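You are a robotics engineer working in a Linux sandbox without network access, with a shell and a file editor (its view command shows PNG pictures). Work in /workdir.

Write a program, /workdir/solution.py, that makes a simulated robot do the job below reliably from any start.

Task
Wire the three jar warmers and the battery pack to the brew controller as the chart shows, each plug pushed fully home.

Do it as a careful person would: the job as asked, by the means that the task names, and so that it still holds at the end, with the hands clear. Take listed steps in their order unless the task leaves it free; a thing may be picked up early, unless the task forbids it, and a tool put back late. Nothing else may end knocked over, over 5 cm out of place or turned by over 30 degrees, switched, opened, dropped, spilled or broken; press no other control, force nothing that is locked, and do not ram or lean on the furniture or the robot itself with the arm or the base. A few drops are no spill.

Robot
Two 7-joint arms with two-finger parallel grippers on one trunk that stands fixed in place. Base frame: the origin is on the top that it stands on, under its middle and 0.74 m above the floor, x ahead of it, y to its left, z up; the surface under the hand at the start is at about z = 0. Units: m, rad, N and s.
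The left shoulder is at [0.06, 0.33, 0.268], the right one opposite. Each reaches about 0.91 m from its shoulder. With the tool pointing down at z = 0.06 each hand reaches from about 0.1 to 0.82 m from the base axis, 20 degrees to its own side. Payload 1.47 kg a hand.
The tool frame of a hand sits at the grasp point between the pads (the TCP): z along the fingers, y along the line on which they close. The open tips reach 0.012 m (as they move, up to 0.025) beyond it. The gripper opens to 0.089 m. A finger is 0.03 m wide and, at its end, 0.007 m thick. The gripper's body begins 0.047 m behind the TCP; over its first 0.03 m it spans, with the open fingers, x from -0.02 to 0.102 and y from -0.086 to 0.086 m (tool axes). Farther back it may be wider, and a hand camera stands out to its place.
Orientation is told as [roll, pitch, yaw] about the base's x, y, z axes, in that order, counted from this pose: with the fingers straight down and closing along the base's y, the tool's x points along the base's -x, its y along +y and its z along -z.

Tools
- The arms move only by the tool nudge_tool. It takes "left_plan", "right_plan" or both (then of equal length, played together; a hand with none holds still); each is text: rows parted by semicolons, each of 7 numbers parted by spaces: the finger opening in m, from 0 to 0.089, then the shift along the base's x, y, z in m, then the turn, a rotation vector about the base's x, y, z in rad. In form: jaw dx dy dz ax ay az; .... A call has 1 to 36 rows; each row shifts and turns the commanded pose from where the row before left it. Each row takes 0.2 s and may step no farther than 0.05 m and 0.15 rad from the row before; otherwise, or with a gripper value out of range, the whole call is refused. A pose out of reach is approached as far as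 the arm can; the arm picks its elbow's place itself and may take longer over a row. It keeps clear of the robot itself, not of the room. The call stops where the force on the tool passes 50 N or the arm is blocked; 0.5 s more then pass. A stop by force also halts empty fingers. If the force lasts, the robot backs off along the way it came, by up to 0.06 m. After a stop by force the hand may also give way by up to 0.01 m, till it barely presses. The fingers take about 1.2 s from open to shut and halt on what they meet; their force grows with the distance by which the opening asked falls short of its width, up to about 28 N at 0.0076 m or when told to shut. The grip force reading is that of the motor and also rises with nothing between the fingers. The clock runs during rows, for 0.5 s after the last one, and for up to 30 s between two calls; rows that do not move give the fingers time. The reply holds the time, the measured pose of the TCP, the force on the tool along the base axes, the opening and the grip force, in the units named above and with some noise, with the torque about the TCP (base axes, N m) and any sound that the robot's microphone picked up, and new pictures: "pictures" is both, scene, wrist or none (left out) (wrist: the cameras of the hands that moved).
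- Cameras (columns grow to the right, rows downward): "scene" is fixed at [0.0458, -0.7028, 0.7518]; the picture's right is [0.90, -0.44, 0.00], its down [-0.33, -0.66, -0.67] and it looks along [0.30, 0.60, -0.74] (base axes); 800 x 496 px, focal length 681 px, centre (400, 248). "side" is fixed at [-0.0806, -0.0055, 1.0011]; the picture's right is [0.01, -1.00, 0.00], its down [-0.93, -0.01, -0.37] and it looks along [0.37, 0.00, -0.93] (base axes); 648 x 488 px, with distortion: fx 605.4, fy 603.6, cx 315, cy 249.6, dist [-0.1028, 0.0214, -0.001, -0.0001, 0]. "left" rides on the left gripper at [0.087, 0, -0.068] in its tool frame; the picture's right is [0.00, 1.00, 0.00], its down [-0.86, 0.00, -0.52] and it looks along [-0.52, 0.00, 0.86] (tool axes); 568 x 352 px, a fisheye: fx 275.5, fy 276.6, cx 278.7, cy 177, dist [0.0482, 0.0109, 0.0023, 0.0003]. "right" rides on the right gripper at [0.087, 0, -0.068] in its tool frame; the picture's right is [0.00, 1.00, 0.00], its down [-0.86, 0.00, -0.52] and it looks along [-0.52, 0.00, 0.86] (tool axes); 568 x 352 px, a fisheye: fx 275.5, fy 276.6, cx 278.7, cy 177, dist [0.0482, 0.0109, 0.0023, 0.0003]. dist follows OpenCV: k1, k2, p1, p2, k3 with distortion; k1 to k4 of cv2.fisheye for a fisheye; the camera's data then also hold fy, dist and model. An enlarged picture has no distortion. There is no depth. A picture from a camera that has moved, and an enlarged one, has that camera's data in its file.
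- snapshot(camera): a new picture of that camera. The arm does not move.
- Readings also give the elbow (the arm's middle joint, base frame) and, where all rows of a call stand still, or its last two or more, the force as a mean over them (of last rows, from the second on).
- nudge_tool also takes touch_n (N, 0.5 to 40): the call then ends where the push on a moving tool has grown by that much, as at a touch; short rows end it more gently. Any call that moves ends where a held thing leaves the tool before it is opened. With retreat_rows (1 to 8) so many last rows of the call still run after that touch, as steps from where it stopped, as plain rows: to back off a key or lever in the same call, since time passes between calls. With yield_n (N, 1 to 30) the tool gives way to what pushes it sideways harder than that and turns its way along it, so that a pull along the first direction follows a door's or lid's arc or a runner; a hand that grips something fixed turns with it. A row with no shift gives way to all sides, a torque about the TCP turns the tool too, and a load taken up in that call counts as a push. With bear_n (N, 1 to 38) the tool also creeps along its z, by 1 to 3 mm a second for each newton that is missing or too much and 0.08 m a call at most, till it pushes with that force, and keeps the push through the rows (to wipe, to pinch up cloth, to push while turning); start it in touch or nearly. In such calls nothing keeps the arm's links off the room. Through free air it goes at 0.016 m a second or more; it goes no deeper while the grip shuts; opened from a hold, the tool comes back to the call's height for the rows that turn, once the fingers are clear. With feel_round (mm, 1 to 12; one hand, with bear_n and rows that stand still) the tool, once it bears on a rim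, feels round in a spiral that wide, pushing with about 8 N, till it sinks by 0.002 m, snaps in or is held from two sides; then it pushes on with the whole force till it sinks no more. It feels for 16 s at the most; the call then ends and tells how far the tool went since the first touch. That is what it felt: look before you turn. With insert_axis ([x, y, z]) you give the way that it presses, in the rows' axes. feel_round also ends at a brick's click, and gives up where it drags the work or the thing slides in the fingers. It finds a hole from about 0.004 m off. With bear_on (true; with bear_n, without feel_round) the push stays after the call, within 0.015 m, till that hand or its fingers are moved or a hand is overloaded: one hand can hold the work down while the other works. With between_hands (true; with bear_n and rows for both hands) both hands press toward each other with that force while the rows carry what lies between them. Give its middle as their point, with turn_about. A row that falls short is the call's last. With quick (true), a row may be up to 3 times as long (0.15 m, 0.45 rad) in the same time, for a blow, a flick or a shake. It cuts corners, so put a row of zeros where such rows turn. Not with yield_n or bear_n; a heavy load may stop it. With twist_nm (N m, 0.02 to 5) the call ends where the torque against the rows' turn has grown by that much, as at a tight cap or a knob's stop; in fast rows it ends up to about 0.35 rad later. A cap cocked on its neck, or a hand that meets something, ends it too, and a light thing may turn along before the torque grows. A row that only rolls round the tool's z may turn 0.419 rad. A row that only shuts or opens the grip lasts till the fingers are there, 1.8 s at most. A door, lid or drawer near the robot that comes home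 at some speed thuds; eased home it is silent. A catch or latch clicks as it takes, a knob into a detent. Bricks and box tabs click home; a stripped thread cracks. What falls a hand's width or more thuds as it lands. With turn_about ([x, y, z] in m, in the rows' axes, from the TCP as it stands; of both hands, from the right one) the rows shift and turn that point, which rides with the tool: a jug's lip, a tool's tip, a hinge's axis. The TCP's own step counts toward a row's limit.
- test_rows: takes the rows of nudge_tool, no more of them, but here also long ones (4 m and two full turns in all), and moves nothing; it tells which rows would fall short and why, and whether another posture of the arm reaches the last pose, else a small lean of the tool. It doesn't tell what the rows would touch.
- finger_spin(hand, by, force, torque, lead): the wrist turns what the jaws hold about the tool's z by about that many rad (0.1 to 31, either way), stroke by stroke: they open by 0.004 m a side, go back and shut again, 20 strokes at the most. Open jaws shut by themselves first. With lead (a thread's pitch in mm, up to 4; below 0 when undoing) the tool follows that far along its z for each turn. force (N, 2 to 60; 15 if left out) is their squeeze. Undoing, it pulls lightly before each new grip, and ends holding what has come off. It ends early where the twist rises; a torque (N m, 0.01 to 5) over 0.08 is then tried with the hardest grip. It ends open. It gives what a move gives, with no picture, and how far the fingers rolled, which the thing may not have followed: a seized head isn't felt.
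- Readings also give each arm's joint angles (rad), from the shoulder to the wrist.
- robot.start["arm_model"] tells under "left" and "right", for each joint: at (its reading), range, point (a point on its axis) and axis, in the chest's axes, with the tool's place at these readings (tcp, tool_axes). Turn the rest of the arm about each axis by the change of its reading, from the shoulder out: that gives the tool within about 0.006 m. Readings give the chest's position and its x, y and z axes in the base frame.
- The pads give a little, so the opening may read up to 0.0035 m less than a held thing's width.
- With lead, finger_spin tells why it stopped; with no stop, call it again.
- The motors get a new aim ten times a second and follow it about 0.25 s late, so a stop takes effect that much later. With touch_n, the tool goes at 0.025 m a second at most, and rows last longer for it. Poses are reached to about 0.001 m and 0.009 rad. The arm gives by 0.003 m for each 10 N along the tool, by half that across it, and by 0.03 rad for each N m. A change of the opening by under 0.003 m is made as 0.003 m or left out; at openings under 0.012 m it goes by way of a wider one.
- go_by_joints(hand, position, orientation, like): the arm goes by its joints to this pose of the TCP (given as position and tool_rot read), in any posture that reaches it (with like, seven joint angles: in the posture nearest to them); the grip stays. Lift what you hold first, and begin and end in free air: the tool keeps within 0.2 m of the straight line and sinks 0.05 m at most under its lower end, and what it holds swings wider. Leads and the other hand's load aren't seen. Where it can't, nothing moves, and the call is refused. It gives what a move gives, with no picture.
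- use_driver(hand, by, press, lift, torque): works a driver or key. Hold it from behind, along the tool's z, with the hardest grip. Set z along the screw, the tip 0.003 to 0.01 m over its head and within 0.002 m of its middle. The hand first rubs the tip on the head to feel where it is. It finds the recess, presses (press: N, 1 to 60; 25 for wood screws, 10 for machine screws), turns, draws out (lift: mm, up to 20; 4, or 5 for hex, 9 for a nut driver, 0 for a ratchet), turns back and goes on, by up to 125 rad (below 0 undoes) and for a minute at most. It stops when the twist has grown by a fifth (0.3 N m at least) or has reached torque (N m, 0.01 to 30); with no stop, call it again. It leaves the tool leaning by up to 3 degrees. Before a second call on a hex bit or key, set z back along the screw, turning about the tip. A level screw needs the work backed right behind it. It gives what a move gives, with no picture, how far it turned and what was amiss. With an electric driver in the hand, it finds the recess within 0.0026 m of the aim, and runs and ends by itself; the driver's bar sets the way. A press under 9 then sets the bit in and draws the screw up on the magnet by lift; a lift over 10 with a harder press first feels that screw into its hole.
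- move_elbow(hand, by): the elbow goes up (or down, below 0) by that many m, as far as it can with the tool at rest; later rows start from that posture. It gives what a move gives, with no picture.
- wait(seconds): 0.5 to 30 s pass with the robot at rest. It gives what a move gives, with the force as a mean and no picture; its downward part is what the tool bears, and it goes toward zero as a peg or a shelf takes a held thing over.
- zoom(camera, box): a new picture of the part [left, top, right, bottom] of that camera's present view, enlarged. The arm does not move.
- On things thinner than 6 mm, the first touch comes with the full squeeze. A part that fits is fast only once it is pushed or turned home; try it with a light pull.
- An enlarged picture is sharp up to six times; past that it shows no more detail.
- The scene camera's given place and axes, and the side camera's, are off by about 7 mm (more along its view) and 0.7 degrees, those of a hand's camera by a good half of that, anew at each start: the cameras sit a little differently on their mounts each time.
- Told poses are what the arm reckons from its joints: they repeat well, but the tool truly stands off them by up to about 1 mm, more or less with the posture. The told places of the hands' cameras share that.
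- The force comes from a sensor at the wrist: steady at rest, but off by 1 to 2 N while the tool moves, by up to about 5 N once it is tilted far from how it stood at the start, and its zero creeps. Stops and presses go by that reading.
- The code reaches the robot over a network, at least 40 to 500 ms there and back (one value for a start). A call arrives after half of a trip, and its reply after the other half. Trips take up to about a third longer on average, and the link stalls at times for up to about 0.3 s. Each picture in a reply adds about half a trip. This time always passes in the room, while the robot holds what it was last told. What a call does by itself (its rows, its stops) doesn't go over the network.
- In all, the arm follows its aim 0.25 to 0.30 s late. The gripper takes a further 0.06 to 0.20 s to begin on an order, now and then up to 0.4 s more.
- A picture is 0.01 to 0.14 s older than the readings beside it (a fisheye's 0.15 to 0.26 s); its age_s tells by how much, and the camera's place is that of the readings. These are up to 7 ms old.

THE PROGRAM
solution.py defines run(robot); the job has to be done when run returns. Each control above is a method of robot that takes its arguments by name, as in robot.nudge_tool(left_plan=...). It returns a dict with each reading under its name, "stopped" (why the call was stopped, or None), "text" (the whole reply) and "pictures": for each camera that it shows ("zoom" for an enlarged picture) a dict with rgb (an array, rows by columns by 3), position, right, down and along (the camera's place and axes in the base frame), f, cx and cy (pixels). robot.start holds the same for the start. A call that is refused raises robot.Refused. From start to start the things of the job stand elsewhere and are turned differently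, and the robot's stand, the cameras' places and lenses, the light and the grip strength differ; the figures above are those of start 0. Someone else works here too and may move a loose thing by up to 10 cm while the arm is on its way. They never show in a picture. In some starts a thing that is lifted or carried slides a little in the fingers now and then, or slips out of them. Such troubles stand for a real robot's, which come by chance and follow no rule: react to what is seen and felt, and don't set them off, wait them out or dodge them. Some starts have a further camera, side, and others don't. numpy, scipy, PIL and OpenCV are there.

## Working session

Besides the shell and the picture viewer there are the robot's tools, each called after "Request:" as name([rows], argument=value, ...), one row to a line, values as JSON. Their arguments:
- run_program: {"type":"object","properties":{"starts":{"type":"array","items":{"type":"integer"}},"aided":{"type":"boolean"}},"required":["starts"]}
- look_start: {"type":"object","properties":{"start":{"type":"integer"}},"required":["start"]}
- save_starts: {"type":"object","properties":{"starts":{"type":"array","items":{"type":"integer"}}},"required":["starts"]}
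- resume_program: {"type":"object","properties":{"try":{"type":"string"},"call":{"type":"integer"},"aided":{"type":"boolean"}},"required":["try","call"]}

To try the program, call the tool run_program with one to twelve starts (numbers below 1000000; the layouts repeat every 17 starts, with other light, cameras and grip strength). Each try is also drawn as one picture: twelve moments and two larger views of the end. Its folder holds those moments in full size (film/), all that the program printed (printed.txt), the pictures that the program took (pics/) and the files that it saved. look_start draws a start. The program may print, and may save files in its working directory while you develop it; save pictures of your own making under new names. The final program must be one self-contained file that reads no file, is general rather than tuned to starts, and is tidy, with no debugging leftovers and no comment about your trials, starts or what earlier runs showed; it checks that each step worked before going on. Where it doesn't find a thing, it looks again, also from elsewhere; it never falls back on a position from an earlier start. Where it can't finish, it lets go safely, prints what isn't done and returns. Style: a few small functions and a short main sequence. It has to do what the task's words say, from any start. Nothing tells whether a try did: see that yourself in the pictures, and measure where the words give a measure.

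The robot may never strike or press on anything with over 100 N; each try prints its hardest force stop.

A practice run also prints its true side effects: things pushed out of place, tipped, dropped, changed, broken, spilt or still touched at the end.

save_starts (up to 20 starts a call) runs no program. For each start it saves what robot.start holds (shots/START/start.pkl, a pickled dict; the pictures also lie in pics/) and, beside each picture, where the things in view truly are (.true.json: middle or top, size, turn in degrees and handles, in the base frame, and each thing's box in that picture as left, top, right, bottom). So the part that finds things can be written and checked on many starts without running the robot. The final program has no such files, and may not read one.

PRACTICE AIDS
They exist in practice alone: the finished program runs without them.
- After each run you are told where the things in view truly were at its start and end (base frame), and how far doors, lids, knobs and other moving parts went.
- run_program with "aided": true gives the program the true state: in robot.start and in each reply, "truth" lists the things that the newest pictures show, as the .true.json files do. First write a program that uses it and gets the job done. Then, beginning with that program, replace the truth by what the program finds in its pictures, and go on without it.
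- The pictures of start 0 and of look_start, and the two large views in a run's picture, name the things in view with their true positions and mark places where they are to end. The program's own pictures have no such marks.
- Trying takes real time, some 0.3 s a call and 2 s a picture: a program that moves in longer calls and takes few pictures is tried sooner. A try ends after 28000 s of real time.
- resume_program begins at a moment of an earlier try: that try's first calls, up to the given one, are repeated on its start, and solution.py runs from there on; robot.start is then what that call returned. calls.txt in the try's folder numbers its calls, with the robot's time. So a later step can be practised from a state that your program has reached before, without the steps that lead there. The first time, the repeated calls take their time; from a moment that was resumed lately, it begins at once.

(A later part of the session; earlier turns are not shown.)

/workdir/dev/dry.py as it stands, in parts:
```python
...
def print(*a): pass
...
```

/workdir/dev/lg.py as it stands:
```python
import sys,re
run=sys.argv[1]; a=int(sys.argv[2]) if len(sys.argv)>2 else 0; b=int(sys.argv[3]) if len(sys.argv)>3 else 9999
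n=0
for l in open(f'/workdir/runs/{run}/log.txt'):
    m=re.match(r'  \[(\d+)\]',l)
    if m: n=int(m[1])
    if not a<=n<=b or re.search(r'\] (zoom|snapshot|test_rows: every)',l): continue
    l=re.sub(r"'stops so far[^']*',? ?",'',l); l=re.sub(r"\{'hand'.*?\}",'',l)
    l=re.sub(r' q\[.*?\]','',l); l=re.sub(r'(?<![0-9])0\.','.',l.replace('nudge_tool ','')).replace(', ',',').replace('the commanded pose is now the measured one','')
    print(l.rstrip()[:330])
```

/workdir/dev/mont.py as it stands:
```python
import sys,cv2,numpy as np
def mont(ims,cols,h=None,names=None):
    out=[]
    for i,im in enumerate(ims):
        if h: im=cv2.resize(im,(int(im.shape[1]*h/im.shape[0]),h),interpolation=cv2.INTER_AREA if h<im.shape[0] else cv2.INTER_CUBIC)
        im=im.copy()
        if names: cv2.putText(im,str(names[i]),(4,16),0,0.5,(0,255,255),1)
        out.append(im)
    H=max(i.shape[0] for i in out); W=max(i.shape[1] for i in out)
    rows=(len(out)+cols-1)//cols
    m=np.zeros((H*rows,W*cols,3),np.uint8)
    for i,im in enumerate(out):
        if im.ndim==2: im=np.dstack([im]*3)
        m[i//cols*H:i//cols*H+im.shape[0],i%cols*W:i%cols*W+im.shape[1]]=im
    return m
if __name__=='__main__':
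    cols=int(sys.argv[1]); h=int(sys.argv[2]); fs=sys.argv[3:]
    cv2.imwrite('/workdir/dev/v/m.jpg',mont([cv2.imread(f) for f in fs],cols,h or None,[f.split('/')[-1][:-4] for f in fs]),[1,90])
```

```bash
cd /workdir; cat > dev/sum.py <<'E'
import sys,glob,re
for d in sorted(glob.glob(f'/workdir/runs/{sys.argv[1]}*')):
    print('==',d.split('/')[-1])
    skip=sys.argv[2].split(',') if len(sys.argv)>2 else []
    for l in open(d+'/log.txt'):
        if l.startswith(('  [','/work')) or any(l.startswith(s) for s in skip):
            m=re.search(r"heard: (?!snap)[^']*|stopped in row[^']*(force|block|left the)[^']*",l)
            if m: print('   !',l[:8],m[0][:150])
            continue
        l=re.sub(r'(?<![0-9])0\.','.',l).replace(', ',',').replace('front-socket','fs')
        print(re.sub(r' +',' ',l.rstrip())[:200])
E
python dev/sum.py 018_start0
```

```text
== 018_start0
WIRE M-blue1 [('left',0,0),('right',0,0)] call 23
PICKER left
CATCH 1 right blue fit 1.00 front [ .3213 -.0006 .234 ] way [-.0079 -.0433 -.999 ] angles [-.0491 -.5646 .1889] truth ([1.5,-.0,-2.0],(10.0,3))
GRIP caught right blue call 50 width .0129 truth ([1.6,.2,-2.1],(9.0,3))
CATCH 2 left blue fit .96 front [.3641 .0095 .2445] way [ .3429 -.0799 -.9359] angles [-.2687 -.8809 .4535] truth ([.7,1.4,-2.6],(106.0,19))
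GRIP caught left blue call 72 width .0129 truth ([1.2,-.3,-2.6],(104.0,20))
GRIP hover left blue call 76 width .0129 truth ([.4,-.2,-2.3],(90.0,1)) ('fs',[-.4,-.4,16.8])
   !   [77] t stopped in row 8 (left hand): the force on the tool changed by as much as was asked; the commanded pose now lies on the row
touched [-.0009 -.0007 .0135] [-.2 .1 .8]
felt [-.0008 .0011 .0033] [ .4 -.7 .9]
pushed .002 [-.0007 .0008 .0033] [-2.2 2.3 6.5] False
pushed .004 [-.0008 .0008 .0032] [-3.7 3.1 10.5] False
pushed .006 [-.0007 .0005 .001 ] [-4.5 4. 10.6] False
pushed .008 [-.0005 .0006 -.0005] [-5. 4.8 11.3] True
GRIP pressed left blue call 84 width .0131 truth ([.7,.3,-2.4],(91.0,0)) ('fs',[.6,1.2,-.0])
GRIP hover right blue call 92 width .0131 truth ([1.0,-.0,-1.9],(.0,2)) ('fs',[-.0,-.1,17.3])
   !   [93] t stopped in row 16 (right hand): the force on the tool changed by as much as was asked; the commanded pose now lies on the row
touched [-.0006 .0013 .0045] [ .8 3.4 -.9]
pushed .002 [-.0006 .0015 .0041] [-3.3 .4 8. ] False
pushed .004 [-.0004 .0015 .0034] [-6.1 -1.1 11.5] False
pushed .006 [-.0003 .0017 .0022] [-7.3 -2.1 15. ] False
pushed .008 [-.0005 .0016 .0006] [-10.3 -2.7 17.9] False
pushed .01 [-.0005 .0016 -.0009] [-13.7 -5. 24.3] True
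GRIP pressed right blue call 100 width .0129 truth ([1.7,-.3,-1.7],(.0,2)) ('fs',[-.6,1.2,-.9])
WIRE R-blue3 [('left',0,0),('right',-10,0)] call 107
PICKER left
CATCH 3 right blue fit 1.00 front [.3366 .0015 .2333] way [ .0381 -.0596 -.9975] angles [-.0601 -.6308 -.2134] truth ([-67.0,-50.3,-203.2],(-1.0,1))
GRIP caught right blue call 134 width .0131 truth ([-67.7,-50.4,-202.7],(-1.0,1))
CATCH 4 left blue fit 1.00 front [.3681 .0265 .2554] way [ .4017 .1458 -.9041] angles [ .473 -.8452 -.7529] truth ([2.6,-96.4,-228.0],(91.0,0))
GRIP caught left blue call 156 width .0131 truth ([3.3,-96.3,-228.4],(91.0,0))
GRIP hover left blue call 160 width .0131 truth ([2.2,118.2,-20.9],(91.0,0)) ('fs',[-.7,.3,17.9])
   !   [161]  stopped in row 9 (left hand): the force on the tool changed by as much as was asked; the commanded pose now lies on the row
touched [-.0006 -. .0136] [-.1 -.3 1. ]
felt [.0028 .0006 .0041] [ . -1.4 .7]
pushed .002 [.0029 .0005 .0041] [-2.1 1.6 3.1] False
pushed .004 [.0029 .0005 .0041] [-3. 2.2 6.3] False
pushed .006 [.0029 .0003 .0041] [-5. 5.5 10.5] False
pushed .008 [.0028 .0002 .004 ] [-5.9 7.5 13.9] False
pushed .01 [ .0028 -. .0038] [-7.8 9. 17.1] False
pushed .012 [ .0028 -.0001 .0033] [-8.7 11.2 20.3] False
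pushed .014 [ .0026 -.0002 .0029] [-11.1 12.9 24. ] False
GRIP pressed left blue call 171 width .0131 truth ([-1.4,118.4,-6.0],(91.0,0)) ('fs',[3.1,-.0,3.1])
GRIP hover right blue call 179 width .0131 truth ([-.6,64.7,-19.3],(-1.0,1)) ('fs',[1.0,.1,16.7])
   !   [180]  stopped in row 6 (right hand): the force on the tool changed by as much as was asked; the commanded pose now lies on the row
touched [ .0012 -.0001 .0131] [.8 1.6 .8]
felt [-.0074 .0034 .0026] [1.1 1.7 1.5]
pushed .002 [-.0074 .0035 .0026] [-2.1 -.2 7.9] False
pushed .004 [-.0075 .0036 .0025] [-3.1 -2.6 14.4] False
pushed .006 [-.0074 .0037 .0022] [-5.8 -3.9 20.8] False
pushed .008 [-.0071 .0042 .0016] [-6.5 -5.4 24.2] False
pushed .01 [-.0068 .0035 -.0022] [-8. -2.5 17.6] True
GRIP pressed right blue call 188 width .0131 truth ([6.4,62.0,-1.0],(-1.0,1)) ('fs',[-5.4,2.4,-1.6])
WIRE L-blue2 [('right',0,0),('left',0,0)] call 195
PICKER right
CATCH 5 left blue fit 1.00 front [ .3389 -.0016 .226 ] way [ .0702 .0383 -.9968] angles [ .0428 -.652 .0342] truth ([-.9,2.2,-1.9],(10.0,4))
GRIP caught left blue call 222 width .0129 truth ([-.4,.1,-1.4],(4.0,3))
CATCH 6 right blue fit 1.00 front [ .365 -.0197 .2492] way [ .386 .065 -.9202] angles [ .2929 -.9232 -.4982] truth ([1.4,-.4,-2.1],(-112.0,22))
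GRIP caught right blue call 244 width .0131 truth ([2.4,-.8,-1.5],(-105.0,22))
GRIP hover right blue call 248 width .0129 truth ([2.2,.4,-2.7],(-90.0,1)) ('fs',[-.9,-.5,17.6])
   !   [249]  stopped in row 8 (right hand): the force on the tool changed by as much as was asked; the commanded pose now lies on the row
touched [-.0007 .0001 .0139] [1. 2.4 .2]
felt [-.002 .002 -.0004] [1. 2.2 .5]
pushed .002 [-.002 .002 -.0004] [. . 5.1] True
pushed .004 [-.002 .0022 -.0004] [-3.2 -3.3 11.1] True
GRIP pressed right blue call 254 width .0129 truth ([1.7,-.1,-2.1],(-90.0,0)) ('fs',[-1.1,2.1,-.0])
GRIP hover left blue call 262 width .0131 truth ([-.2,.4,-1.5],(.0,2)) ('fs',[.4,.4,17.0])
   !   [263]  stopped in row 12 (left hand): the force on the tool changed by as much as was asked; the commanded pose now lies on the row
touched [.0012 .0008 .0083] [2. .5 1.1]
pushed .002 [.001 .0005 .0082] [1.7 3.9 6.3] False
pushed .004 [.0011 .0007 .0063] [.9 2.8 5.5] False
pushed .006 [.0014 .0007 .0051] [-.9 4.4 7.7] False
pushed .008 [.0011 .0004 .0041] [-2.8 6.7 12.1] False
pushed .01 [.001 .0004 .0036] [-3.7 6.9 15.5] False
pushed .012 [.0014 .0004 .0032] [-5.7 9.3 19.1] False
pushed .014 [.0013 .0003 .0027] [-6.4 11.2 24. ] False
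GRIP pressed left blue call 272 width .0129 truth ([-.2,.2,-1.1],(.0,2)) ('fs',[1.4,.6,2.7])
WIRE M-red1 [('right',-5,0),('left',0,0)] call 279
PICKER left
CATCH 7 right red fit .98 front [.3372 .0022 .2284] way [ .0265 -.058 -.998 ] angles [-.0601 -.6202 -.2361] truth ([.2,.0,.6],(-10.0,3))
GRIP caught right red call 306 width .0131 truth ([5.6,-1.4,.8],(-16.0,4))
CATCH 8 left red fit 1.00 front [.3677 .0237 .2529] way [ .432 .1231 -.8935] angles [ .5225 -.8308 5.3681] truth ([-.7,2.0,-.4],(139.0,25))
TROUBLE a hand fell short of its goal (None)
```

```bash
cd /workdir; python dev/sum.py 018_start23 "GRIP caught,GRIP pressed" | grep -v "force on the tool changed" | cut -c1-170
```

```text
== 018_start23
WIRE M-red1 [('left',0,0),('right',0,0)] call 23
PICKER right
CATCH 1 left red fit 1.00 front [ .3373 -.002 .2314] way [ .0921 .026 -.9954] angles [ .028 -.6731 .0278] truth ([1.0,1.3,-.3],(9.0,4))
CATCH 2 right red fit 1.00 front [ .3684 -.0262 .2552] way [ .3705 -.0058 -.9288] angles [ .3484 -.8576 -.8955] truth ([-1.2,-.9,-.2],(-126.0,21))
GRIP hover left red call 80 width .0129 truth ([-.2,.4,-.4],(.0,3)) ('fs',[.2,-1.3,12.7])
touched [ .0003 -.0001 .0059] [ .6 .8 -.4]
pushed .002 [ .0004 -.0002 .0059] [-1.7 4.4 5. ] False
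pushed .004 [ .0006 -.0003 .0054] [-3.4 5.2 9.5] False
pushed .006 [ .0006 -.0002 .0037] [-6.2 6.3 12.1] False
pushed .008 [ .0005 -.0002 .0013] [-5.8 6.4 12. ] True
GRIP hover right red call 95 width .0133 truth ([.0,.3,.3],(-90.0,0)) ('fs',[-.1,-.9,11.8])
touched [-.0004 .0001 .0064] [1.7 .7 .2]
pushed .002 [-.0003 .0001 .0064] [. .3 3.2] False
pushed .004 [-.0003 .0002 .0062] [-1.6 -1.8 7.8] False
pushed .006 [-.0001 .0003 .0051] [-2.1 -3.1 10.7] False
pushed .008 [-.0001 .0003 .0046] [-3.9 -4.2 13.8] False
pushed .01 [-.0002 .0005 .0015] [-3.6 -2.9 12.2] True
WIRE M-blue1 [('left',0,0),('right',0,0)] call 110
PICKER left
CATCH 3 right blue fit .98 front [.3235 .0003 .234 ] way [-.0227 -.0543 -.9983] angles [-.0577 -.547 .2125] truth ([-.8,-.1,-3.0],(10.0,4))
CATCH 4 left blue fit 1.00 front [.3637 .0092 .2478] way [ .3497 -.0986 -.9317] angles [-.2897 -.8854 .4428] truth ([2.2,.4,-2.8],(106.0,20))
GRIP hover left blue call 163 width .0133 truth ([2.3,.3,-4.1],(90.0,1)) ('fs',[-.5,-.5,17.2])
touched [-.0009 -.0003 .0143] [-.3 .8 .1]
felt [-.0026 -.0001 .0057] [.3 .5 1.3]
pushed .002 [-.0026 -.0003 .0056] [-2.4 3.4 7.2] False
pushed .004 [-.0026 -.0003 .0056] [-4.2 4.4 11.9] False
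pushed .006 [-.0022 -.0003 .0027] [-5.1 5.1 11.3] False
pushed .008 [-.0024 -.0003 .001 ] [-5.6 5.8 12.1] True
GRIP hover right blue call 179 width .0133 truth ([-1.9,-.4,-1.6],(.0,1)) ('fs',[.5,1.0,17.3])
touched [.0018 .0005 .0092] [ 2.3 .7 -2.5]
pushed .002 [.0018 .0008 .0092] [ 1.6 -2.3 3.4] False
pushed .004 [.0016 .001 .0073] [ 1.5 -2.9 5.6] False
pushed .006 [.0017 .0012 .0066] [-.8 -3.8 8.3] False
pushed .008 [.0015 .0009 .0058] [-1.4 -5.4 12.1] False
pushed .01 [.0017 .001 .0052] [-3.7 -7. 16.7] False
pushed .012 [.0018 .0012 .0044] [-4.8 -8.4 21. ] False
pushed .014 [.0019 .0012 .0004] [-6. -7.5 15.7] True
WIRE R-red3 [('left',0,0),('right',0,0)] call 196
PICKER left
CATCH 5 right red fit 1.00 front [ .3387 -.0018 .2315] way [ .0711 -.0469 -.9964] angles [-.0525 -.6538 -.0409] truth ([-.7,.1,-.5],(-10.0,3))
CATCH 6 left red fit 1.00 front [.3642 .0248 .255 ] way [ .3784 .069 -.9231] angles [-.3417 -.8856 .9967] truth ([1.1,1.2,.0],(133.0,23))
GRIP hover left red call 249 width .0129 truth ([2.0,-.8,-1.2],(90.0,1)) ('fs',[-.7,.6,12.2])
touched [-.0013 .0001 .006 ] [.2 .8 .6]
pushed .002 [-.0012 .0001 .006 ] [-2.7 2.4 5.1] False
pushed .004 [-.0016 . .005 ] [-4.5 4.9 8. ] False
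pushed .006 [-.0015 -.0003 .0046] [-5. 6.2 10.1] False
pushed .008 [-.0013 -.0002 .0024] [-5.5 4.7 9.4] False
pushed .01 [-.0013 -.0005 .001 ] [-7.4 7.5 12.9] True
GRIP hover right red call 265 width .0133 truth ([.1,.2,-.3],(.0,2)) ('fs',[-.3,.4,11.1])
touched [.0006 .0003 .0082] [ 2.9 -.6 1.4]
felt [.0001 .0009 .0058] [-1. -1. 10.2]
pushed .002 [.0001 .0009 .0058] [-1.4 -2.3 12.9] False
pushed .004 [.0001 .001 .0057] [-3.4 -4. 18.6] False
pushed .006 [-.0001 .0009 .0031] [-3.1 -3.6 16.6] False
pushed .008 [-. .0012 .0014] [-5.8 -5.2 19.8] True
WIRE R-blue3 [('left',5,0),('right',0,0)] call 280
PICKER left
CATCH 7 right blue fit 1.00 front [.339 .001 .234] way [ .0714 -.0387 -.9967] angles [-.0427 -.6534 -.0419] truth ([27.0,-23.6,-208.0],(92.0,0))
CATCH 8 left blue fit .96 front [.3657 .0271 .2584] way [ .3764 .0521 -.925 ] angles [-.3745 -.8523 1.0736] truth ([4.6,-48.3,-231.3],(92.0,0))
GRIP hover left blue call 333 width .0133 truth ([-1.0,117.3,-19.6],(92.0,0)) ('fs',[.1,.5,17.6])
touched [-.0005 -.0002 .0138] [.4 .6 .1]
felt [-.0017 -.0005 .0057] [.2 .4 .2]
pushed .002 [-.0017 -.0008 .0057] [-1.6 3.6 5.4] False
pushed .004 [-.0018 -.0008 .0056] [-2.7 4.2 9. ] False
pushed .006 [-.0017 -.001 .0056] [-4.7 7.1 13.3] False
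pushed .008 [-.0017 -.0012 .0052] [-5.4 9.3 17. ] False
pushed .01 [-.0017 -.0011 .0049] [-6. 8.6 18.3] False
pushed .012 [-.0017 -.0012 .0046] [-8.5 12.4 23.6] False
pushed .014 [-.0015 -.0013 .0007] [-8.3 11.3 20.5] True
GRIP hover right blue call 352 width .0133 truth ([-.9,63.8,-20.3],(-1.0,0)) ('fs',[.4,.9,18.8])
touched [.0002 .0006 .0153] [2.3 .1 .8]
felt [-.0024 .0009 .0012] [ 1.3 -.2 1.7]
pushed .002 [-.0024 .001 .0012] [-2.3 -2.5 9.8] True
pushed .004 [-.0025 .0011 .0011] [-6.3 -6.9 19.5] True
WIRE L-blue2 [('left',10,0),('right',0,0)] call 365
PICKER right
CATCH 9 left blue fit 1.00 front [ .3374 -.0013 .2262] way [ .072 .0364 -.9967] angles [ .04 -.6539 .0397] truth ([.6,.8,-2.2],(9.0,3))
CATCH 10 right blue fit 1.00 front [ .3677 -.0222 .2492] way [ .3813 .0198 -.9242] angles [ .3374 -.884 -.7595] truth ([-.4,-.5,-2.1],(-120.0,20))
GRIP hover left blue call 422 width .0129 truth ([.6,-.0,-2.3],(10.0,2)) ('fs',[.5,-.9,16.8])
touched [ .0007 -.0007 .013 ] [.3 1.3 .8]
felt [-.0004 -.0003 .0001] [.7 1. 1.2]
pushed .002 [-.0005 -.0004 .0001] [-1.7 2.9 7.9] True
pushed .004 [-.0005 -.0005 -. ] [-7.4 5.1 16.9] True
GRIP hover right blue call 436 width .0133 truth ([.1,.1,-2.6],(-91.0,2)) ('fs',[-1.7,.5,17.1])
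touched [-.0004 .0008 .0138] [2.2 .1 .4]
felt [-.0005 .0007 .0002] [ 2.3 -.3 .4]
pushed .002 [-.0005 .0007 .0002] [-.6 -2.1 6.8] True
pushed .004 [-.0005 .0009 .0002] [-3.4 -6.1 14.5] True
WIRE L-red2 [('right',-5,0),('left',0,0)] call 449
PICKER left
CATCH 11 right red fit 1.00 front [ .3226 -.0014 .2291] way [-.0065 -.0599 -.9982] angles [-.0686 -.5623 .2082] truth ([-.7,-.5,-.1],(9.0,4))
CATCH 12 left red fit 1.00 front [.3603 .0088 .2423] way [ .2759 -.1505 -.9493] angles [-.2902 -.8111 .3662] truth ([.6,1.0,-.6],(103.0,18))
GRIP hover right red call 507 width .0129 truth ([-1.5,.4,-1.2],(-5.0,2)) ('fs',[-.4,-.4,11.6])
touched [.0007 .0002 .0078] [4.3 1. .2]
felt [.0013 .0032 .0056] [ .1 -6.6 12. ]
pushed .002 [.0013 .0033 .0056] [-.6 -8. 14.2] False
pushed .004 [.0013 .0034 .0056] [-2.2 -9.4 18.1] False
pushed .006 [.0013 .0035 .0055] [ -3.1 -11.2 21.8] False
pushed .008 [.0011 .0039 .0052] [ -6. -14.6 26.4] False
pushed .01 [.0011 .0041 .0049] [ -6.9 -16.9 30.4] False
pushed .012 [.0011 .0042 .0048] [ -8.9 -18.5 34.3] False
pushed .014 [.0018 .0043 .0045] [-10.1 -19.7 37.3] False
GRIP hover left red call 526 width .0133 truth ([.9,.4,-1.0],(90.0,1)) ('fs',[1.1,.2,12.8])
touched [ .0001 -. .007 ] [ 1.1 .8 -2.7]
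pushed .002 [ .0001 -.0002 .007 ] [-1.6 4. 3.8] False
pushed .004 [ .0003 -. .0062] [-4.9 5. 8.7] False
pushed .006 [.0001 .0003 .0044] [-4.8 6.2 10.2] False
pushed .008 [.0002 .0004 .0029] [-6. 7.5 12.1] True
WIRE power [('left',0,0),('right',-180,0)] call 540
PICKER right
CATCH 13 left white fit .87 front [.3209 .0057 .2333] way [ .0981 .0482 -.994 ] angles [ .0384 -.6851 .1584] truth None
CATCH 14 right white fit 1.00 front [.3735 .0292 .2645] way [ .337 -.092 -.937] angles [ .3312 -.8356 -1.1591] truth None
GRIP hover left white call 597 width .0171 truth None ('fs',[3.2,-3.4,16.3])
touched [ .0032 -.0049 .0122] [2.7 2.2 7.9]
felt [ .0071 -.0066 .0111] [2.5 2.6 8.1]
pushed .002 [ .008 -.0069 .0101] [2.3 2.7 9.1] False
pushed .004 [ .0088 -.0075 .0088] [ 2.5 2.9 10.5] False
pushed .006 [ .0094 -.0074 .008 ] [ 2.9 2.8 11.5] False
pushed .008 [ .01 -.0081 .0077] [ 2.3 4.3 16.3] False
pushed .01 [ .0101 -.0083 .0077] [-.2 6.2 21.1] False
pushed .012 [ .0103 -.0085 .0076] [-.4 6.7 23.1] False
pushed .014 [ .0103 -.0086 .0077] [-1. 8.2 27.4] False
TROUBLE a hand fell short of its goal (None)
```

```bash
cd /workdir && python dev/sum.py 018_start36 "GRIP pressed" | grep -v "force on the tool changed" | cut -c1-170; python dev/sum.py 018_start38; python dev/lg.py 018_start38 23 40; ls -la --time-style=full-iso runs/018_start23/log.txt runs/018_start0/log.txt runs/018_start36/log.txt solution.py
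```

```text
== 018_start36
WIRE R-blue3 [('left',0,0),('right',-20,0)] call 23
PICKER left
CATCH 1 right blue fit .87 front [ .3222 -.0009 .231 ] way [-.0558 -.0459 -.9974] angles [-.0392 -.5159 .2167] truth ([.0,1.2,.1],(10.0,3))
GRIP caught right blue call 50 width .0131 truth ([.4,-.3,-.3],(11.0,3))
CATCH 2 left blue fit 1.00 front [.3654 .0104 .2463] way [ .3199 -.1328 -.9381] angles [-.3064 -.8498 .4227] truth ([.1,-2.3,-2.5],(101.0,19))
GRIP caught left blue call 72 width .0131 truth ([.7,-.2,-2.2],(101.0,20))
GRIP hover left blue call 76 width .0131 truth ([-.9,-.2,-1.1],(91.0,1)) ('fs',[.2,1.3,17.2])
touched [.0004 .0011 .0063] [.8 .6 2.1]
pushed .002 [.0007 .001 .0064] [.1 1.7 4.9] False
pushed .004 [.0008 .001 .0062] [-1.5 3.6 7.9] False
pushed .006 [.0011 .0009 .0052] [-3.6 5.6 10.2] False
pushed .008 [.0009 .0009 .0044] [-4.7 5.5 12.3] False
pushed .01 [.0009 .0007 .0023] [-6.3 6.7 12.5] False
pushed .012 [.0012 .001 .0006] [-7.1 7.3 13.3] True
GRIP hover right blue call 93 width .0131 truth ([.8,.4,-.1],(-20.0,1)) ('fs',[.1,1.0,17.3])
touched [-.0002 .0007 .0082] [-.2 -.7 .7]
pushed .002 [-.0003 .0009 .0072] [-2. -1.9 4.6] False
pushed .004 [-.0003 .0007 .0059] [-4.7 -.9 5.5] False
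pushed .006 [-.0001 .0007 .0046] [-7.5 -1.9 11.2] False
pushed .008 [-.0001 .0007 .0033] [-10.7 -3. 17. ] False
pushed .01 [.0002 .0008 .0004] [-9.9 -2. 13. ] True
WIRE M-blue1 [('left',0,0),('right',0,0)] call 108
PICKER left
CATCH 3 right blue fit .98 front [ .3345 -.0008 .2318] way [-.0469 -.0556 -.9974] angles [-.0781 -.5491 -.2416] truth ([-16.2,-162.0,-200.8],(-20.0,1))
GRIP caught right blue call 135 width .0131 truth ([-16.3,-162.1,-200.7],(-20.0,1))
CATCH 4 left blue fit 1.00 front [.3674 .0318 .2493] way [ .3618 .1934 -.912 ] angles [ .4817 -.7831 -.7458] truth ([-43.3,-191.1,-217.1],(-20.0,1))
GRIP caught left blue call 157 width .0128 truth ([-42.0,-190.9,-217.1],(-20.0,1))
GRIP hover left blue call 161 width .0128 truth ([-94.3,-38.8,-13.0],(-20.0,1)) ('fs',[-1.1,-.6,17.1])
touched [-.0008 -.0002 .012 ] [.1 .7 2.1]
pushed .002 [-.0008 -.0003 .012 ] [-.9 1.9 5.7] False
pushed .004 [-.0007 -.0003 .012 ] [-3.3 3.5 9.9] False
pushed .006 [-.0007 -.0003 .0119] [-4.4 5.6 13.8] False
pushed .008 [-.0006 -.0005 .0119] [-7. 8.5 18.2] False
pushed .01 [-.0005 -.0006 .0118] [-8. 10.2 21.9] False
pushed .012 [-.0003 -.0006 .0118] [-8.6 10.3 24.9] False
pushed .014 [ .0004 -.0004 .0114] [-9.1 11.3 26.6] False
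   !   [174]  stopped in row 1 (right hand): the held thing left the tool; the commanded pose is now the measured one
TROUBLE a hand fell short of its goal (stopped in row 1 (right hand): the held thing left the tool; the commanded pose is now the measured one)
== 018_start38
WIRE M-blue1 [('left',0,0),('right',10,0)] call 23
TROUBLE a hand fell short of its goal (None)
  [23] t=43.0 go_by_joints R p[.3299,-.2998,.3599] r[-.001,.004,-1.576] f[-.3,-.2,-.2] w.0889/.1
WIRE M-blue1 [('left',0,0),('right',10,0)] call 23
  [24] t=46.4 L p[.3102,.269,.3461] r[.002,.541,1.568] f[.4,.2,-.7] w.0889/.2 R p[.3105,-.3694,.3471] r[.003,.541,-1.565] f[1.1,2.1,.9] w.0889/.1
  [28] t=50.5 R p[.3301,-.3002,.3596] r[-.002,.0,-1.567] f[-.3,.2,-.5] w.0889/.0
  [29] t=53.0 L p[.2436,.1997,.156] r[.002,.541,1.408] f[.3,.3,-.7] w.0889/.0
  [31] t=56.2 L p[.2357,.1497,.0997] r[.003,.445,1.452] f[.3,.2,-.4] w.0256/.0
  [32] t=57.8 L p[.2359,.1493,.0816] r[.003,.445,1.452] f[.4,.3,-.5] w.0256/.1  ["left hand out of reach,approached as far as the arm can: row 3 (row 3: the arm would meet the robot's body; short by .02 m and .0 rad)"]
TROUBLE a hand fell short of its goal (None)
-rw-r--r-- 1 agent agent 51020 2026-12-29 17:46:21.401771075 +0000 runs/018_start0/log.txt
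-rw-r--r-- 1 agent agent 96517 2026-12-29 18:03:47.733821096 +0000 runs/018_start23/log.txt
-rw-r--r-- 1 agent agent 26714 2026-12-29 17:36:40.249743292 +0000 runs/018_start36/log.txt
-rw-r--r-- 1 agent agent 54411 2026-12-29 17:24:44.069411701 +0000 solution.py
```

```bash
cd /workdir && python dev/lg.py 018_start23 541 615 | grep -v "^pushed" | cut -c1-250; ls runs/018_start23/pics/*.png | tail -24 | xargs -n1 basename | tr '\n' ' '
```

```text
  [541] t=1170.6 L p[.3097,.3192,.3468] r[.002,.541,1.572] f[1.0,1.0,-1.0] w.0889/.1 R p[.3101,-.3188,.347] r[-.005,.545,-1.573] f[.5,.1,-2.2] w.0889/.0
  [545] t=1173.9 L p[.33,.2996,.3606] r[.0,.002,1.572] f[.9,.8,-.1] w.0889/.2
  [546] t=1176.3 R p[.3528,-.2857,.1564] r[-.007,.548,-1.475] f[-.1,-.1,-2.2] w.0889/.0
  [548] t=1178.2 R p[.3476,-.2353,.1001] r[-.005,.447,-1.44] f[.4,.5,-1.8] w.0311/.1
  [549] t=1179.8 R p[.3476,-.2357,.0464] r[-.005,.447,-1.44] f[-.3,.1,-2.3] w.0311/.0
  [550] t=1181.4 R p[.3477,-.2358,.0309] r[-.005,.449,-1.44] f[.2,.4,-2.0] w.0311/.0 {'touch_n': 8}
  [551] t=1183.0 R p[.3477,-.2359,.0308] r[-.005,.447,-1.44] f[.2,.3,-2.0] w.0168/28.1
  [552] t=1188.5 R p[.3473,-.2357,.4995] r[-.005,.449,-1.44] f[.1,.3,-3.1] w.0168/28.0
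PICKER right
  [553] t=1193.5 R p[.3838,.0158,.6467] r[-.007,.518,-2.848] f[1.5,.0,-1.1] w.0171/28.5
  [554] t=1201.1 L p[.2703,.0403,.3422] r[.0,-.424,-.599] f[1.2,1.3,-.3] w.0889/.1
  [556] t=1204.5 L p[.2593,-.0151,.3419] r[.002,-.424,.197] f[1.0,1.2,.4] w.0889/.1
  [558] t=1207.2 R p[.3834,.0159,.5774] r[-.007,.518,-2.848] f[1.4,-.2,-.8] w.0171/28.0
  [559] t=1212.7 wait {'seconds': 5}
  [560] t=1213.5 L p[.2593,-.0151,.3419] r[.002,-.424,.197] f[1.1,1.2,.2] w.0889/.1
  [562] t=1216.8 L p[.2704,.0408,.3426] r[.002,-.424,-.599] f[1.1,1.3,-.3] w.0889/.1
CATCH 13 left white fit .87 front [.3209 .0057 .2333] way [ .0981  .0482 -.994 ] angles [ .0384 -.6851  .1584] truth None
  [564] t=1221.0 L p[.2678,-.0047,.2644] r[.038,-.688,.154] f[1.1,1.6,.0] w.0451/.1
  [565] t=1222.8 L p[.3076,.0019,.2653] r[.038,-.688,.154] f[1.0,1.4,.1] w.0451/.1
  [566] t=1224.2 L p[.3075,.0016,.2653] r[.039,-.687,.161] f[1.0,1.1,.1] w.0168/27.9
GRIP caught left white call 567 width .0168 truth None
  [568] t=1229.3 R p[.3701,-.1301,.3999] r[.003,1.049,-1.566] f[.7,-.1,-4.0] w.0171/28.4
  [569] t=1235.9 L p[.3305,.1146,.3003] r[.002,-.003,.0] f[1.0,.5,.0] w.0168/27.9 R p[.3301,-.1152,.2999] r[-.005,.0,-.002] f[.3,-.4,-1.0] w.0171/27.9
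  [571] t=1242.6 L p[.3703,.1296,.4006] r[.002,1.044,1.568] f[.6,1.6,-2.6] w.0171/27.8 R p[.32,-.0003,.2896] r[-.007,-.583,.002] f[2.0,-.5,-.5] w.0171/27.8
  [572] t=1245.2 L p[.3308,-.0438,.553] r[-.007,1.047,1.567] f[.3,1.7,-2.9] w.0171/27.7
  [573] t=1246.6 R p[.32,-.0003,.2897] r[-.007,-.583,.002] f[2.0,-.8,-.4] w.05/.1
  [574] t=1248.8 R p[.2594,-.0001,.2999] r[-.007,-.583,.002] f[2.1,-.5,-.2] w.05/.1
  [575] t=1253.8 L p[.3858,-.0172,.6179] r[.004,.522,2.855] f[1.2,1.4,-.3] w.0171/27.8
  [576] t=1256.4 R p[.2701,-.041,.342] r[.0,-.419,.593] f[.9,.0,-1.0] w.0889/.0
  [578] t=1259.7 R p[.2583,.0142,.342] r[-.005,-.421,-.197] f[1.7,-.8,.0] w.0889/.0
  [580] t=1262.4 L p[.3861,-.0169,.5476] r[.004,.522,2.854] f[1.1,1.2,-.5] w.0171/27.9
  [581] t=1268.0 wait {'seconds': 5}
  [582] t=1268.8 R p[.2585,.014,.3419] r[-.005,-.421,-.197] f[1.6,-.7,-.2] w.0889/.1
  [584] t=1272.1 R p[.2695,-.0413,.3417] r[-.007,-.421,.6] f[1.3,-.3,-1.0] w.0889/.1
CATCH 14 right white fit 1.00 front [.3735 .0292 .2645] way [ .337 -.092 -.937] angles [ .3312 -.8356 -1.1591] truth None
  [586] t=1280.0 R p[.34,.0774,.2923] r[.324,-.838,-1.157] f[3.0,-1.8,.6] w.0448/.1
  [587] t=1281.8 R p[.3562,.0411,.2918] r[.324,-.836,-1.157] f[3.0,-1.4,.6] w.0448/.2
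  [588] t=1283.4 R p[.3562,.0413,.2918] r[.324,-.836,-1.157] f[3.0,-1.5,.5] w.0171/27.6
GRIP caught right white call 589 width .0171 truth None
  [590] t=1288.5 L p[.3708,.1291,.4001] r[.003,1.046,1.574] f[.3,1.5,-2.4] w.0168/27.8
  [591] t=1295.1 L p[.3295,.1128,.3009] r[-.007,-.003,.0] f[1.6,-2.6,.6] w.0171/28.3 R p[.3299,-.114,.2991] r[-.004,.002,.005] f[-.4,3.0,-1.7] w.0171/27.8
  [593] t=1301.8 L p[.3207,.0013,.2895] r[.012,-.576,-.002] f[1.2,1.3,-.2] w.0171/28.1 R p[.3705,-.1305,.3989] r[-.002,1.051,-1.566] f[.5,.0,-4.1] w.0171/28.0
  [594] t=1305.4 L p[.2609,-.1028,.2537] r[-.017,-.593,.017] f[4.3,2.6,14.2] w.0171/27.7 R p[.3181,-.0982,.462] r[-.016,1.044,-1.574] f[-2.0,-1.0,-17.9] w.0171/28.3
  [595] t=1309.0 L p[.2616,-.1055,.081] r[-.014,-.589,.007] f[5.3,3.5,22.0] w.0171/27.7 R p[.3174,-.0989,.297] r[-.007,1.033,-1.574] f[-3.9,-2.0,-26.2] w.0171/27.8
GRIP hover left white call 597 width .0171 truth None ('front-socket',[3.2,-3.4,16.3])
  [598] t=1311.8 L p[.2619,-.1073,.077] r[-.031,-.6,.021] f[2.7,2.2,7.9] w.0171/28.3 {'touch_n': 7} ["stopped in row 10 (left hand): the force on the tool changed by as much as was asked; the commanded pose now lies on the row's line,as far along as 
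touched [ .0032 -.0049  .0122] [2.7 2.2 7.9]
  [599] t=1328.6 L p[.2658,-.109,.0759] r[-.031,-.6,.021] f[2.5,2.6,8.1] w.0171/28.1 {'bear_n': 15,'feel_round': 4,'insert_axis': [0,0,-1]} ['the left tool went since the first touch: [.0039,-.0017,-.001]']
felt [ .0071 -.0066  .0111] [2.5 2.6 8.1]
  [600] t=1329.5 L p[.2667,-.1093,.0749] r[-.035,-.602,.023] f[2.3,2.7,9.1] w.0171/27.9
  [601] t=1330.5 L p[.2675,-.1099,.0736] r[-.037,-.604,.024] f[2.5,2.9,10.5] w.0171/27.9
  [602] t=1331.5 L p[.2681,-.1098,.0728] r[-.038,-.604,.026] f[2.9,2.8,11.5] w.0171/28.0
  [603] t=1332.5 L p[.2687,-.1105,.0725] r[-.039,-.608,.026] f[2.3,4.3,16.3] w.0171/27.9
  [604] t=1333.5 L p[.2688,-.1107,.0725] r[-.037,-.607,.026] f[-.2,6.2,21.1] w.0171/27.8
  [605] t=1334.5 L p[.269,-.1109,.0724] r[-.037,-.609,.026] f[-.4,6.7,23.1] w.0171/28.1
  [606] t=1335.5 L p[.269,-.111,.0725] r[-.035,-.611,.026] f[-1.0,8.2,27.4] w.0168/27.4
  [607] t=1336.5 L p[.2698,-.111,.0741] r[-.035,-.602,.022] f[2.4,2.6,10.0] w.0168/28.1 {'touch_n': 40}
GRIP pressed left white call 608 width .0168 truth None ('front-socket',[11.8,-9.5,9.6])
  [609] t=1339.0 L p[.2703,-.1132,.0798] r[-.054,-.614,.037] f[1.5,1.7,1.9] w.0224/.6
  [610] t=1340.8 L p[.2536,-.1095,.1183] r[-.023,-.595,.012] f[1.0,1.5,-.3] w.022/.0
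TROUBLE a hand fell short of its goal (None)
563_zoom.png 570_scene.png 571_zoom.png 578_zoom.png 583_scene.png 587_zoom.png 588_zoom.png 592_zoom.png 600_zoom.png 602_zoom.png 606_zoom.png 608_zoom.png 612_zoom.png 616_scene.png 623_zoom.png 625_zoom.png 629_zoom.png 631_zoom.png 635_zoom.png 638_scene.png 642_scene.png 643_zoom.png 654_zoom.png 657_scene.png 
```

```bash
cd /workdir/runs/018_start23/pics && python ../../../dev/mont.py 4 380 606_zoom.png 612_zoom.png 631_zoom.png 635_zoom.png 588_zoom.png 643_zoom.png 654_zoom.png 571_zoom.png && cp ../../../dev/v/m.jpg ../../../dev/v/a.jpg && python ../../../dev/mont.py 2 496 583_scene.png 616_scene.png 638_scene.png 642_scene.png
```

```text
(no output)
```

View /workdir/dev/v/a.jpg

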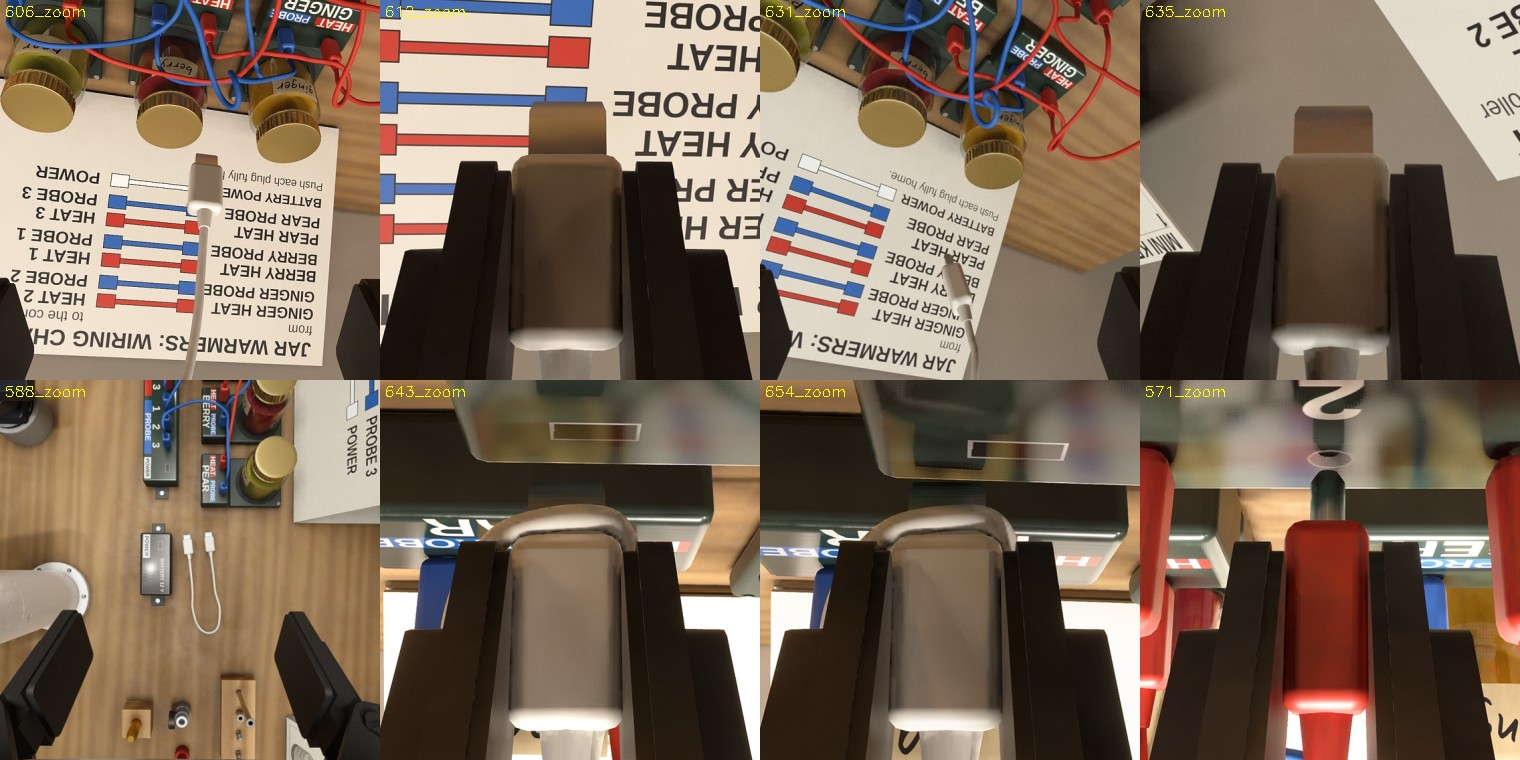

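View /workdir/dev/v/m.jpg

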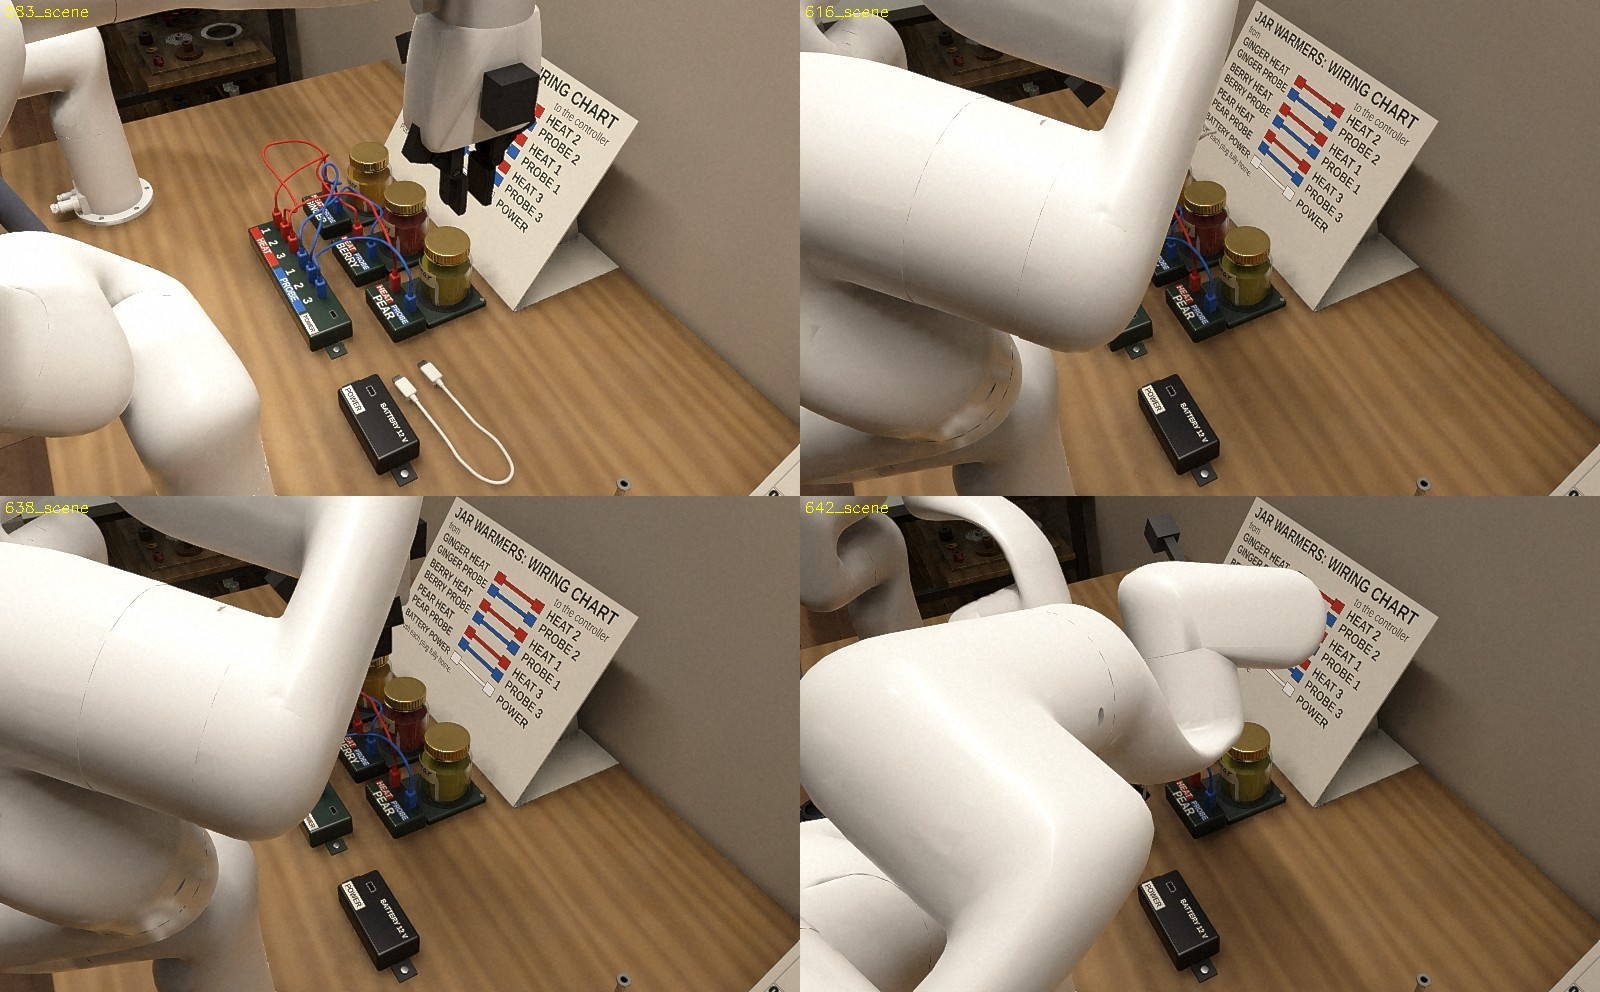

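```bash
cd /workdir && python dev/lg.py 018_start36 135 176 | grep -v "^pushed" | cut -c1-250;  ls runs/018_start36/pics/*.png | tail -12 | xargs -n1 basename | tr '\n' ' '
```

```text
GRIP caught right blue call 135 width .0131 truth ([-16.3,-162.1,-200.7],(-20.0,1))
  [136] t=311.8 L p[.3696,.1297,.4] r[.011,1.051,1.585] f[-1.1,1.3,.5] w.0128/27.9
  [137] t=318.6 L p[.3292,.1149,.2999] r[-.003,.002,.005] f[-.4,-.1,.2] w.0131/27.7 R p[.3302,-.1146,.3004] r[.004,-.003,-.005] f[.4,.1,.0] w.0131/27.7
  [139] t=325.9 L p[.319,-.0001,.2899] r[-.005,-.579,.009] f[.1,.3,1.1] w.0131/27.7 R p[.3697,-.1302,.4] r[-.002,1.042,-1.576] f[-.2,.3,-.3] w.0131/27.6
  [140] t=328.7 R p[.3302,.0434,.5531] r[-.002,1.042,-1.574] f[.2,.0,-.5] w.0131/28.2
  [141] t=330.6 L p[.319,.0,.2899] r[-.005,-.579,.009] f[.1,.6,1.4] w.0499/.2
  [142] t=333.0 L p[.2587,-.0001,.2994] r[-.005,-.579,.009] f[.1,-.1,1.5] w.0499/.0
  [143] t=338.1 R p[.3299,.043,.6331] r[-.004,1.042,-1.576] f[.2,.1,-.4] w.0131/27.5
  [144] t=341.0 L p[.269,.0407,.3429] r[.0,-.417,-.601] f[-.5,.3,.8] w.0888/.0
  [146] t=344.9 L p[.2582,-.0147,.3428] r[-.002,-.414,.201] f[-.1,.0,.8] w.0888/.1
  [148] t=348.1 R p[.3299,.0431,.5628] r[-.002,1.042,-1.576] f[.0,.1,-.2] w.0131/27.9
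  [149] t=354.0 wait {'seconds': 5}
  [150] t=355.1 L p[.2581,-.0146,.3428] r[-.002,-.414,.201] f[-.2,.2,.8] w.0888/.1
  [152] t=359.0 L p[.2692,.0411,.3424] r[.0,-.421,-.597] f[-.2,.2,1.0] w.0888/.1
CATCH 4 left blue fit 1.00 front [.3674 .0318 .2493] way [ .3618  .1934 -.912 ] angles [ .4817 -.7831 -.7458] truth ([-43.3,-191.1,-217.1],(-20.0,1))
  [154] t=363.1 L p[.3151,.0577,.2765] r[.483,-.784,-.742] f[-.5,.7,1.7] w.0448/.1
  [155] t=365.1 L p[.3444,.0299,.2768] r[.483,-.782,-.742] f[-.3,.3,1.8] w.0448/.0
  [156] t=366.9 L p[.3444,.0301,.2768] r[.484,-.783,-.742] f[.0,.5,1.9] w.0128/27.9
GRIP caught left blue call 157 width .0128 truth ([-42.0,-190.9,-217.1],(-20.0,1))
  [158] t=371.2 L p[.4024,-.1226,.2401] r[.0,-.58,.002] f[.1,.0,1.2] w.0131/28.0 R p[.4643,-.1195,.4648] r[-.002,1.042,-1.576] f[.1,.2,.0] w.0131/27.3
  [159] t=375.1 L p[.4021,-.1232,.0771] r[.0,-.581,.002] f[-.2,-.1,1.6] w.0128/27.9 R p[.4645,-.1197,.3014] r[-.004,1.042,-1.576] f[-.1,.1,.0] w.0131/28.0
GRIP hover left blue call 161 width .0128 truth ([-94.3,-38.8,-13.0],(-20.0,1)) ('front-socket',[-1.1,-.6,17.1])
  [162] t=378.8 L p[.4025,-.1228,.072] r[.002,-.581,.002] f[.1,.7,2.1] w.0128/28.5 {'touch_n': 7} ["stopped in row 10 (left hand): the force on the tool changed by as much as was asked; the commanded pose now lies on the row's line,as far along as th
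touched [-.0008 -.0002  .012 ] [.1 .7 2.1]
  [163] t=380.0 L p[.4025,-.1229,.072] r[.002,-.583,.002] f[-.9,1.9,5.7] w.0128/27.6
  [164] t=381.2 L p[.4026,-.1229,.072] r[.004,-.581,.0] f[-3.3,3.5,9.9] w.0128/27.5
  [165] t=382.6 L p[.4026,-.1229,.0719] r[.004,-.583,.0] f[-4.4,5.6,13.8] w.0128/27.3
  [166] t=383.8 L p[.4027,-.1231,.0719] r[.009,-.583,-.002] f[-7.0,8.5,18.2] w.0128/28.1
  [167] t=385.1 L p[.4028,-.1232,.0718] r[.009,-.583,.0] f[-8.0,10.2,21.9] w.0131/27.8
  [168] t=386.3 L p[.403,-.1232,.0718] r[.007,-.583,.002] f[-8.6,10.3,24.9] w.0131/28.0
  [169] t=387.6 L p[.4037,-.123,.0714] r[.007,-.585,.0] f[-9.1,11.3,26.6] w.0131/28.0
  [170] t=389.1 L p[.4038,-.1231,.0723] r[-.002,-.579,.005] f[.1,.2,1.2] w.0128/27.9 {'touch_n': 40}
GRIP pressed left blue call 171 width .0128 truth ([-96.0,-38.9,-8.1],(-21.0,0)) ('front-socket',[.5,-.5,12.3])
  [172] t=390.9 L p[.4038,-.1229,.0719] r[-.002,-.579,.004] f[.0,.0,1.6] w.0179/.3
  [173] t=392.9 L p[.3882,-.1229,.1215] r[-.002,-.578,.004] f[.0,.3,1.1] w.0179/.0
  [174] t=393.7 L p[.3883,-.123,.1214] r[-.002,-.578,.004] f[-.1,.3,1.2] w.0179/.0  ['stopped in row 1 (right hand): the held thing left the tool; ']
TROUBLE a hand fell short of its goal (stopped in row 1 (right hand): the held thing left the tool; )
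161_zoom.png 166_zoom.png 169_scene.png 177_zoom.png 179_zoom.png 183_zoom.png 186_zoom.png 190_zoom.png 193_scene.png 194_zoom.png 204_zoom.png 208_scene.png 
```

```bash
cd /workdir/runs/018_start36 && ls film; python ../../dev/mont.py 3 400 pics/194_zoom.png pics/204_zoom.png pics/208_scene.png $(ls film/*.png | tail -3); cat printed.txt | tail -5; tail -5 calls.txt | cut -c1-300
```

```text
00_0s.png
01_26s.png
02_50s.png
03_78s.png
04_104s.png
05_129s.png
06_157s.png
07_191s.png
08_230s.png
09_285s.png
10_338s.png
11_394s.png
171 389.5 s zoom
172 390.9 s nudge_tool
173 392.9 s nudge_tool
174 393.7 s nudge_tool
175 394.0 s snapshot
```

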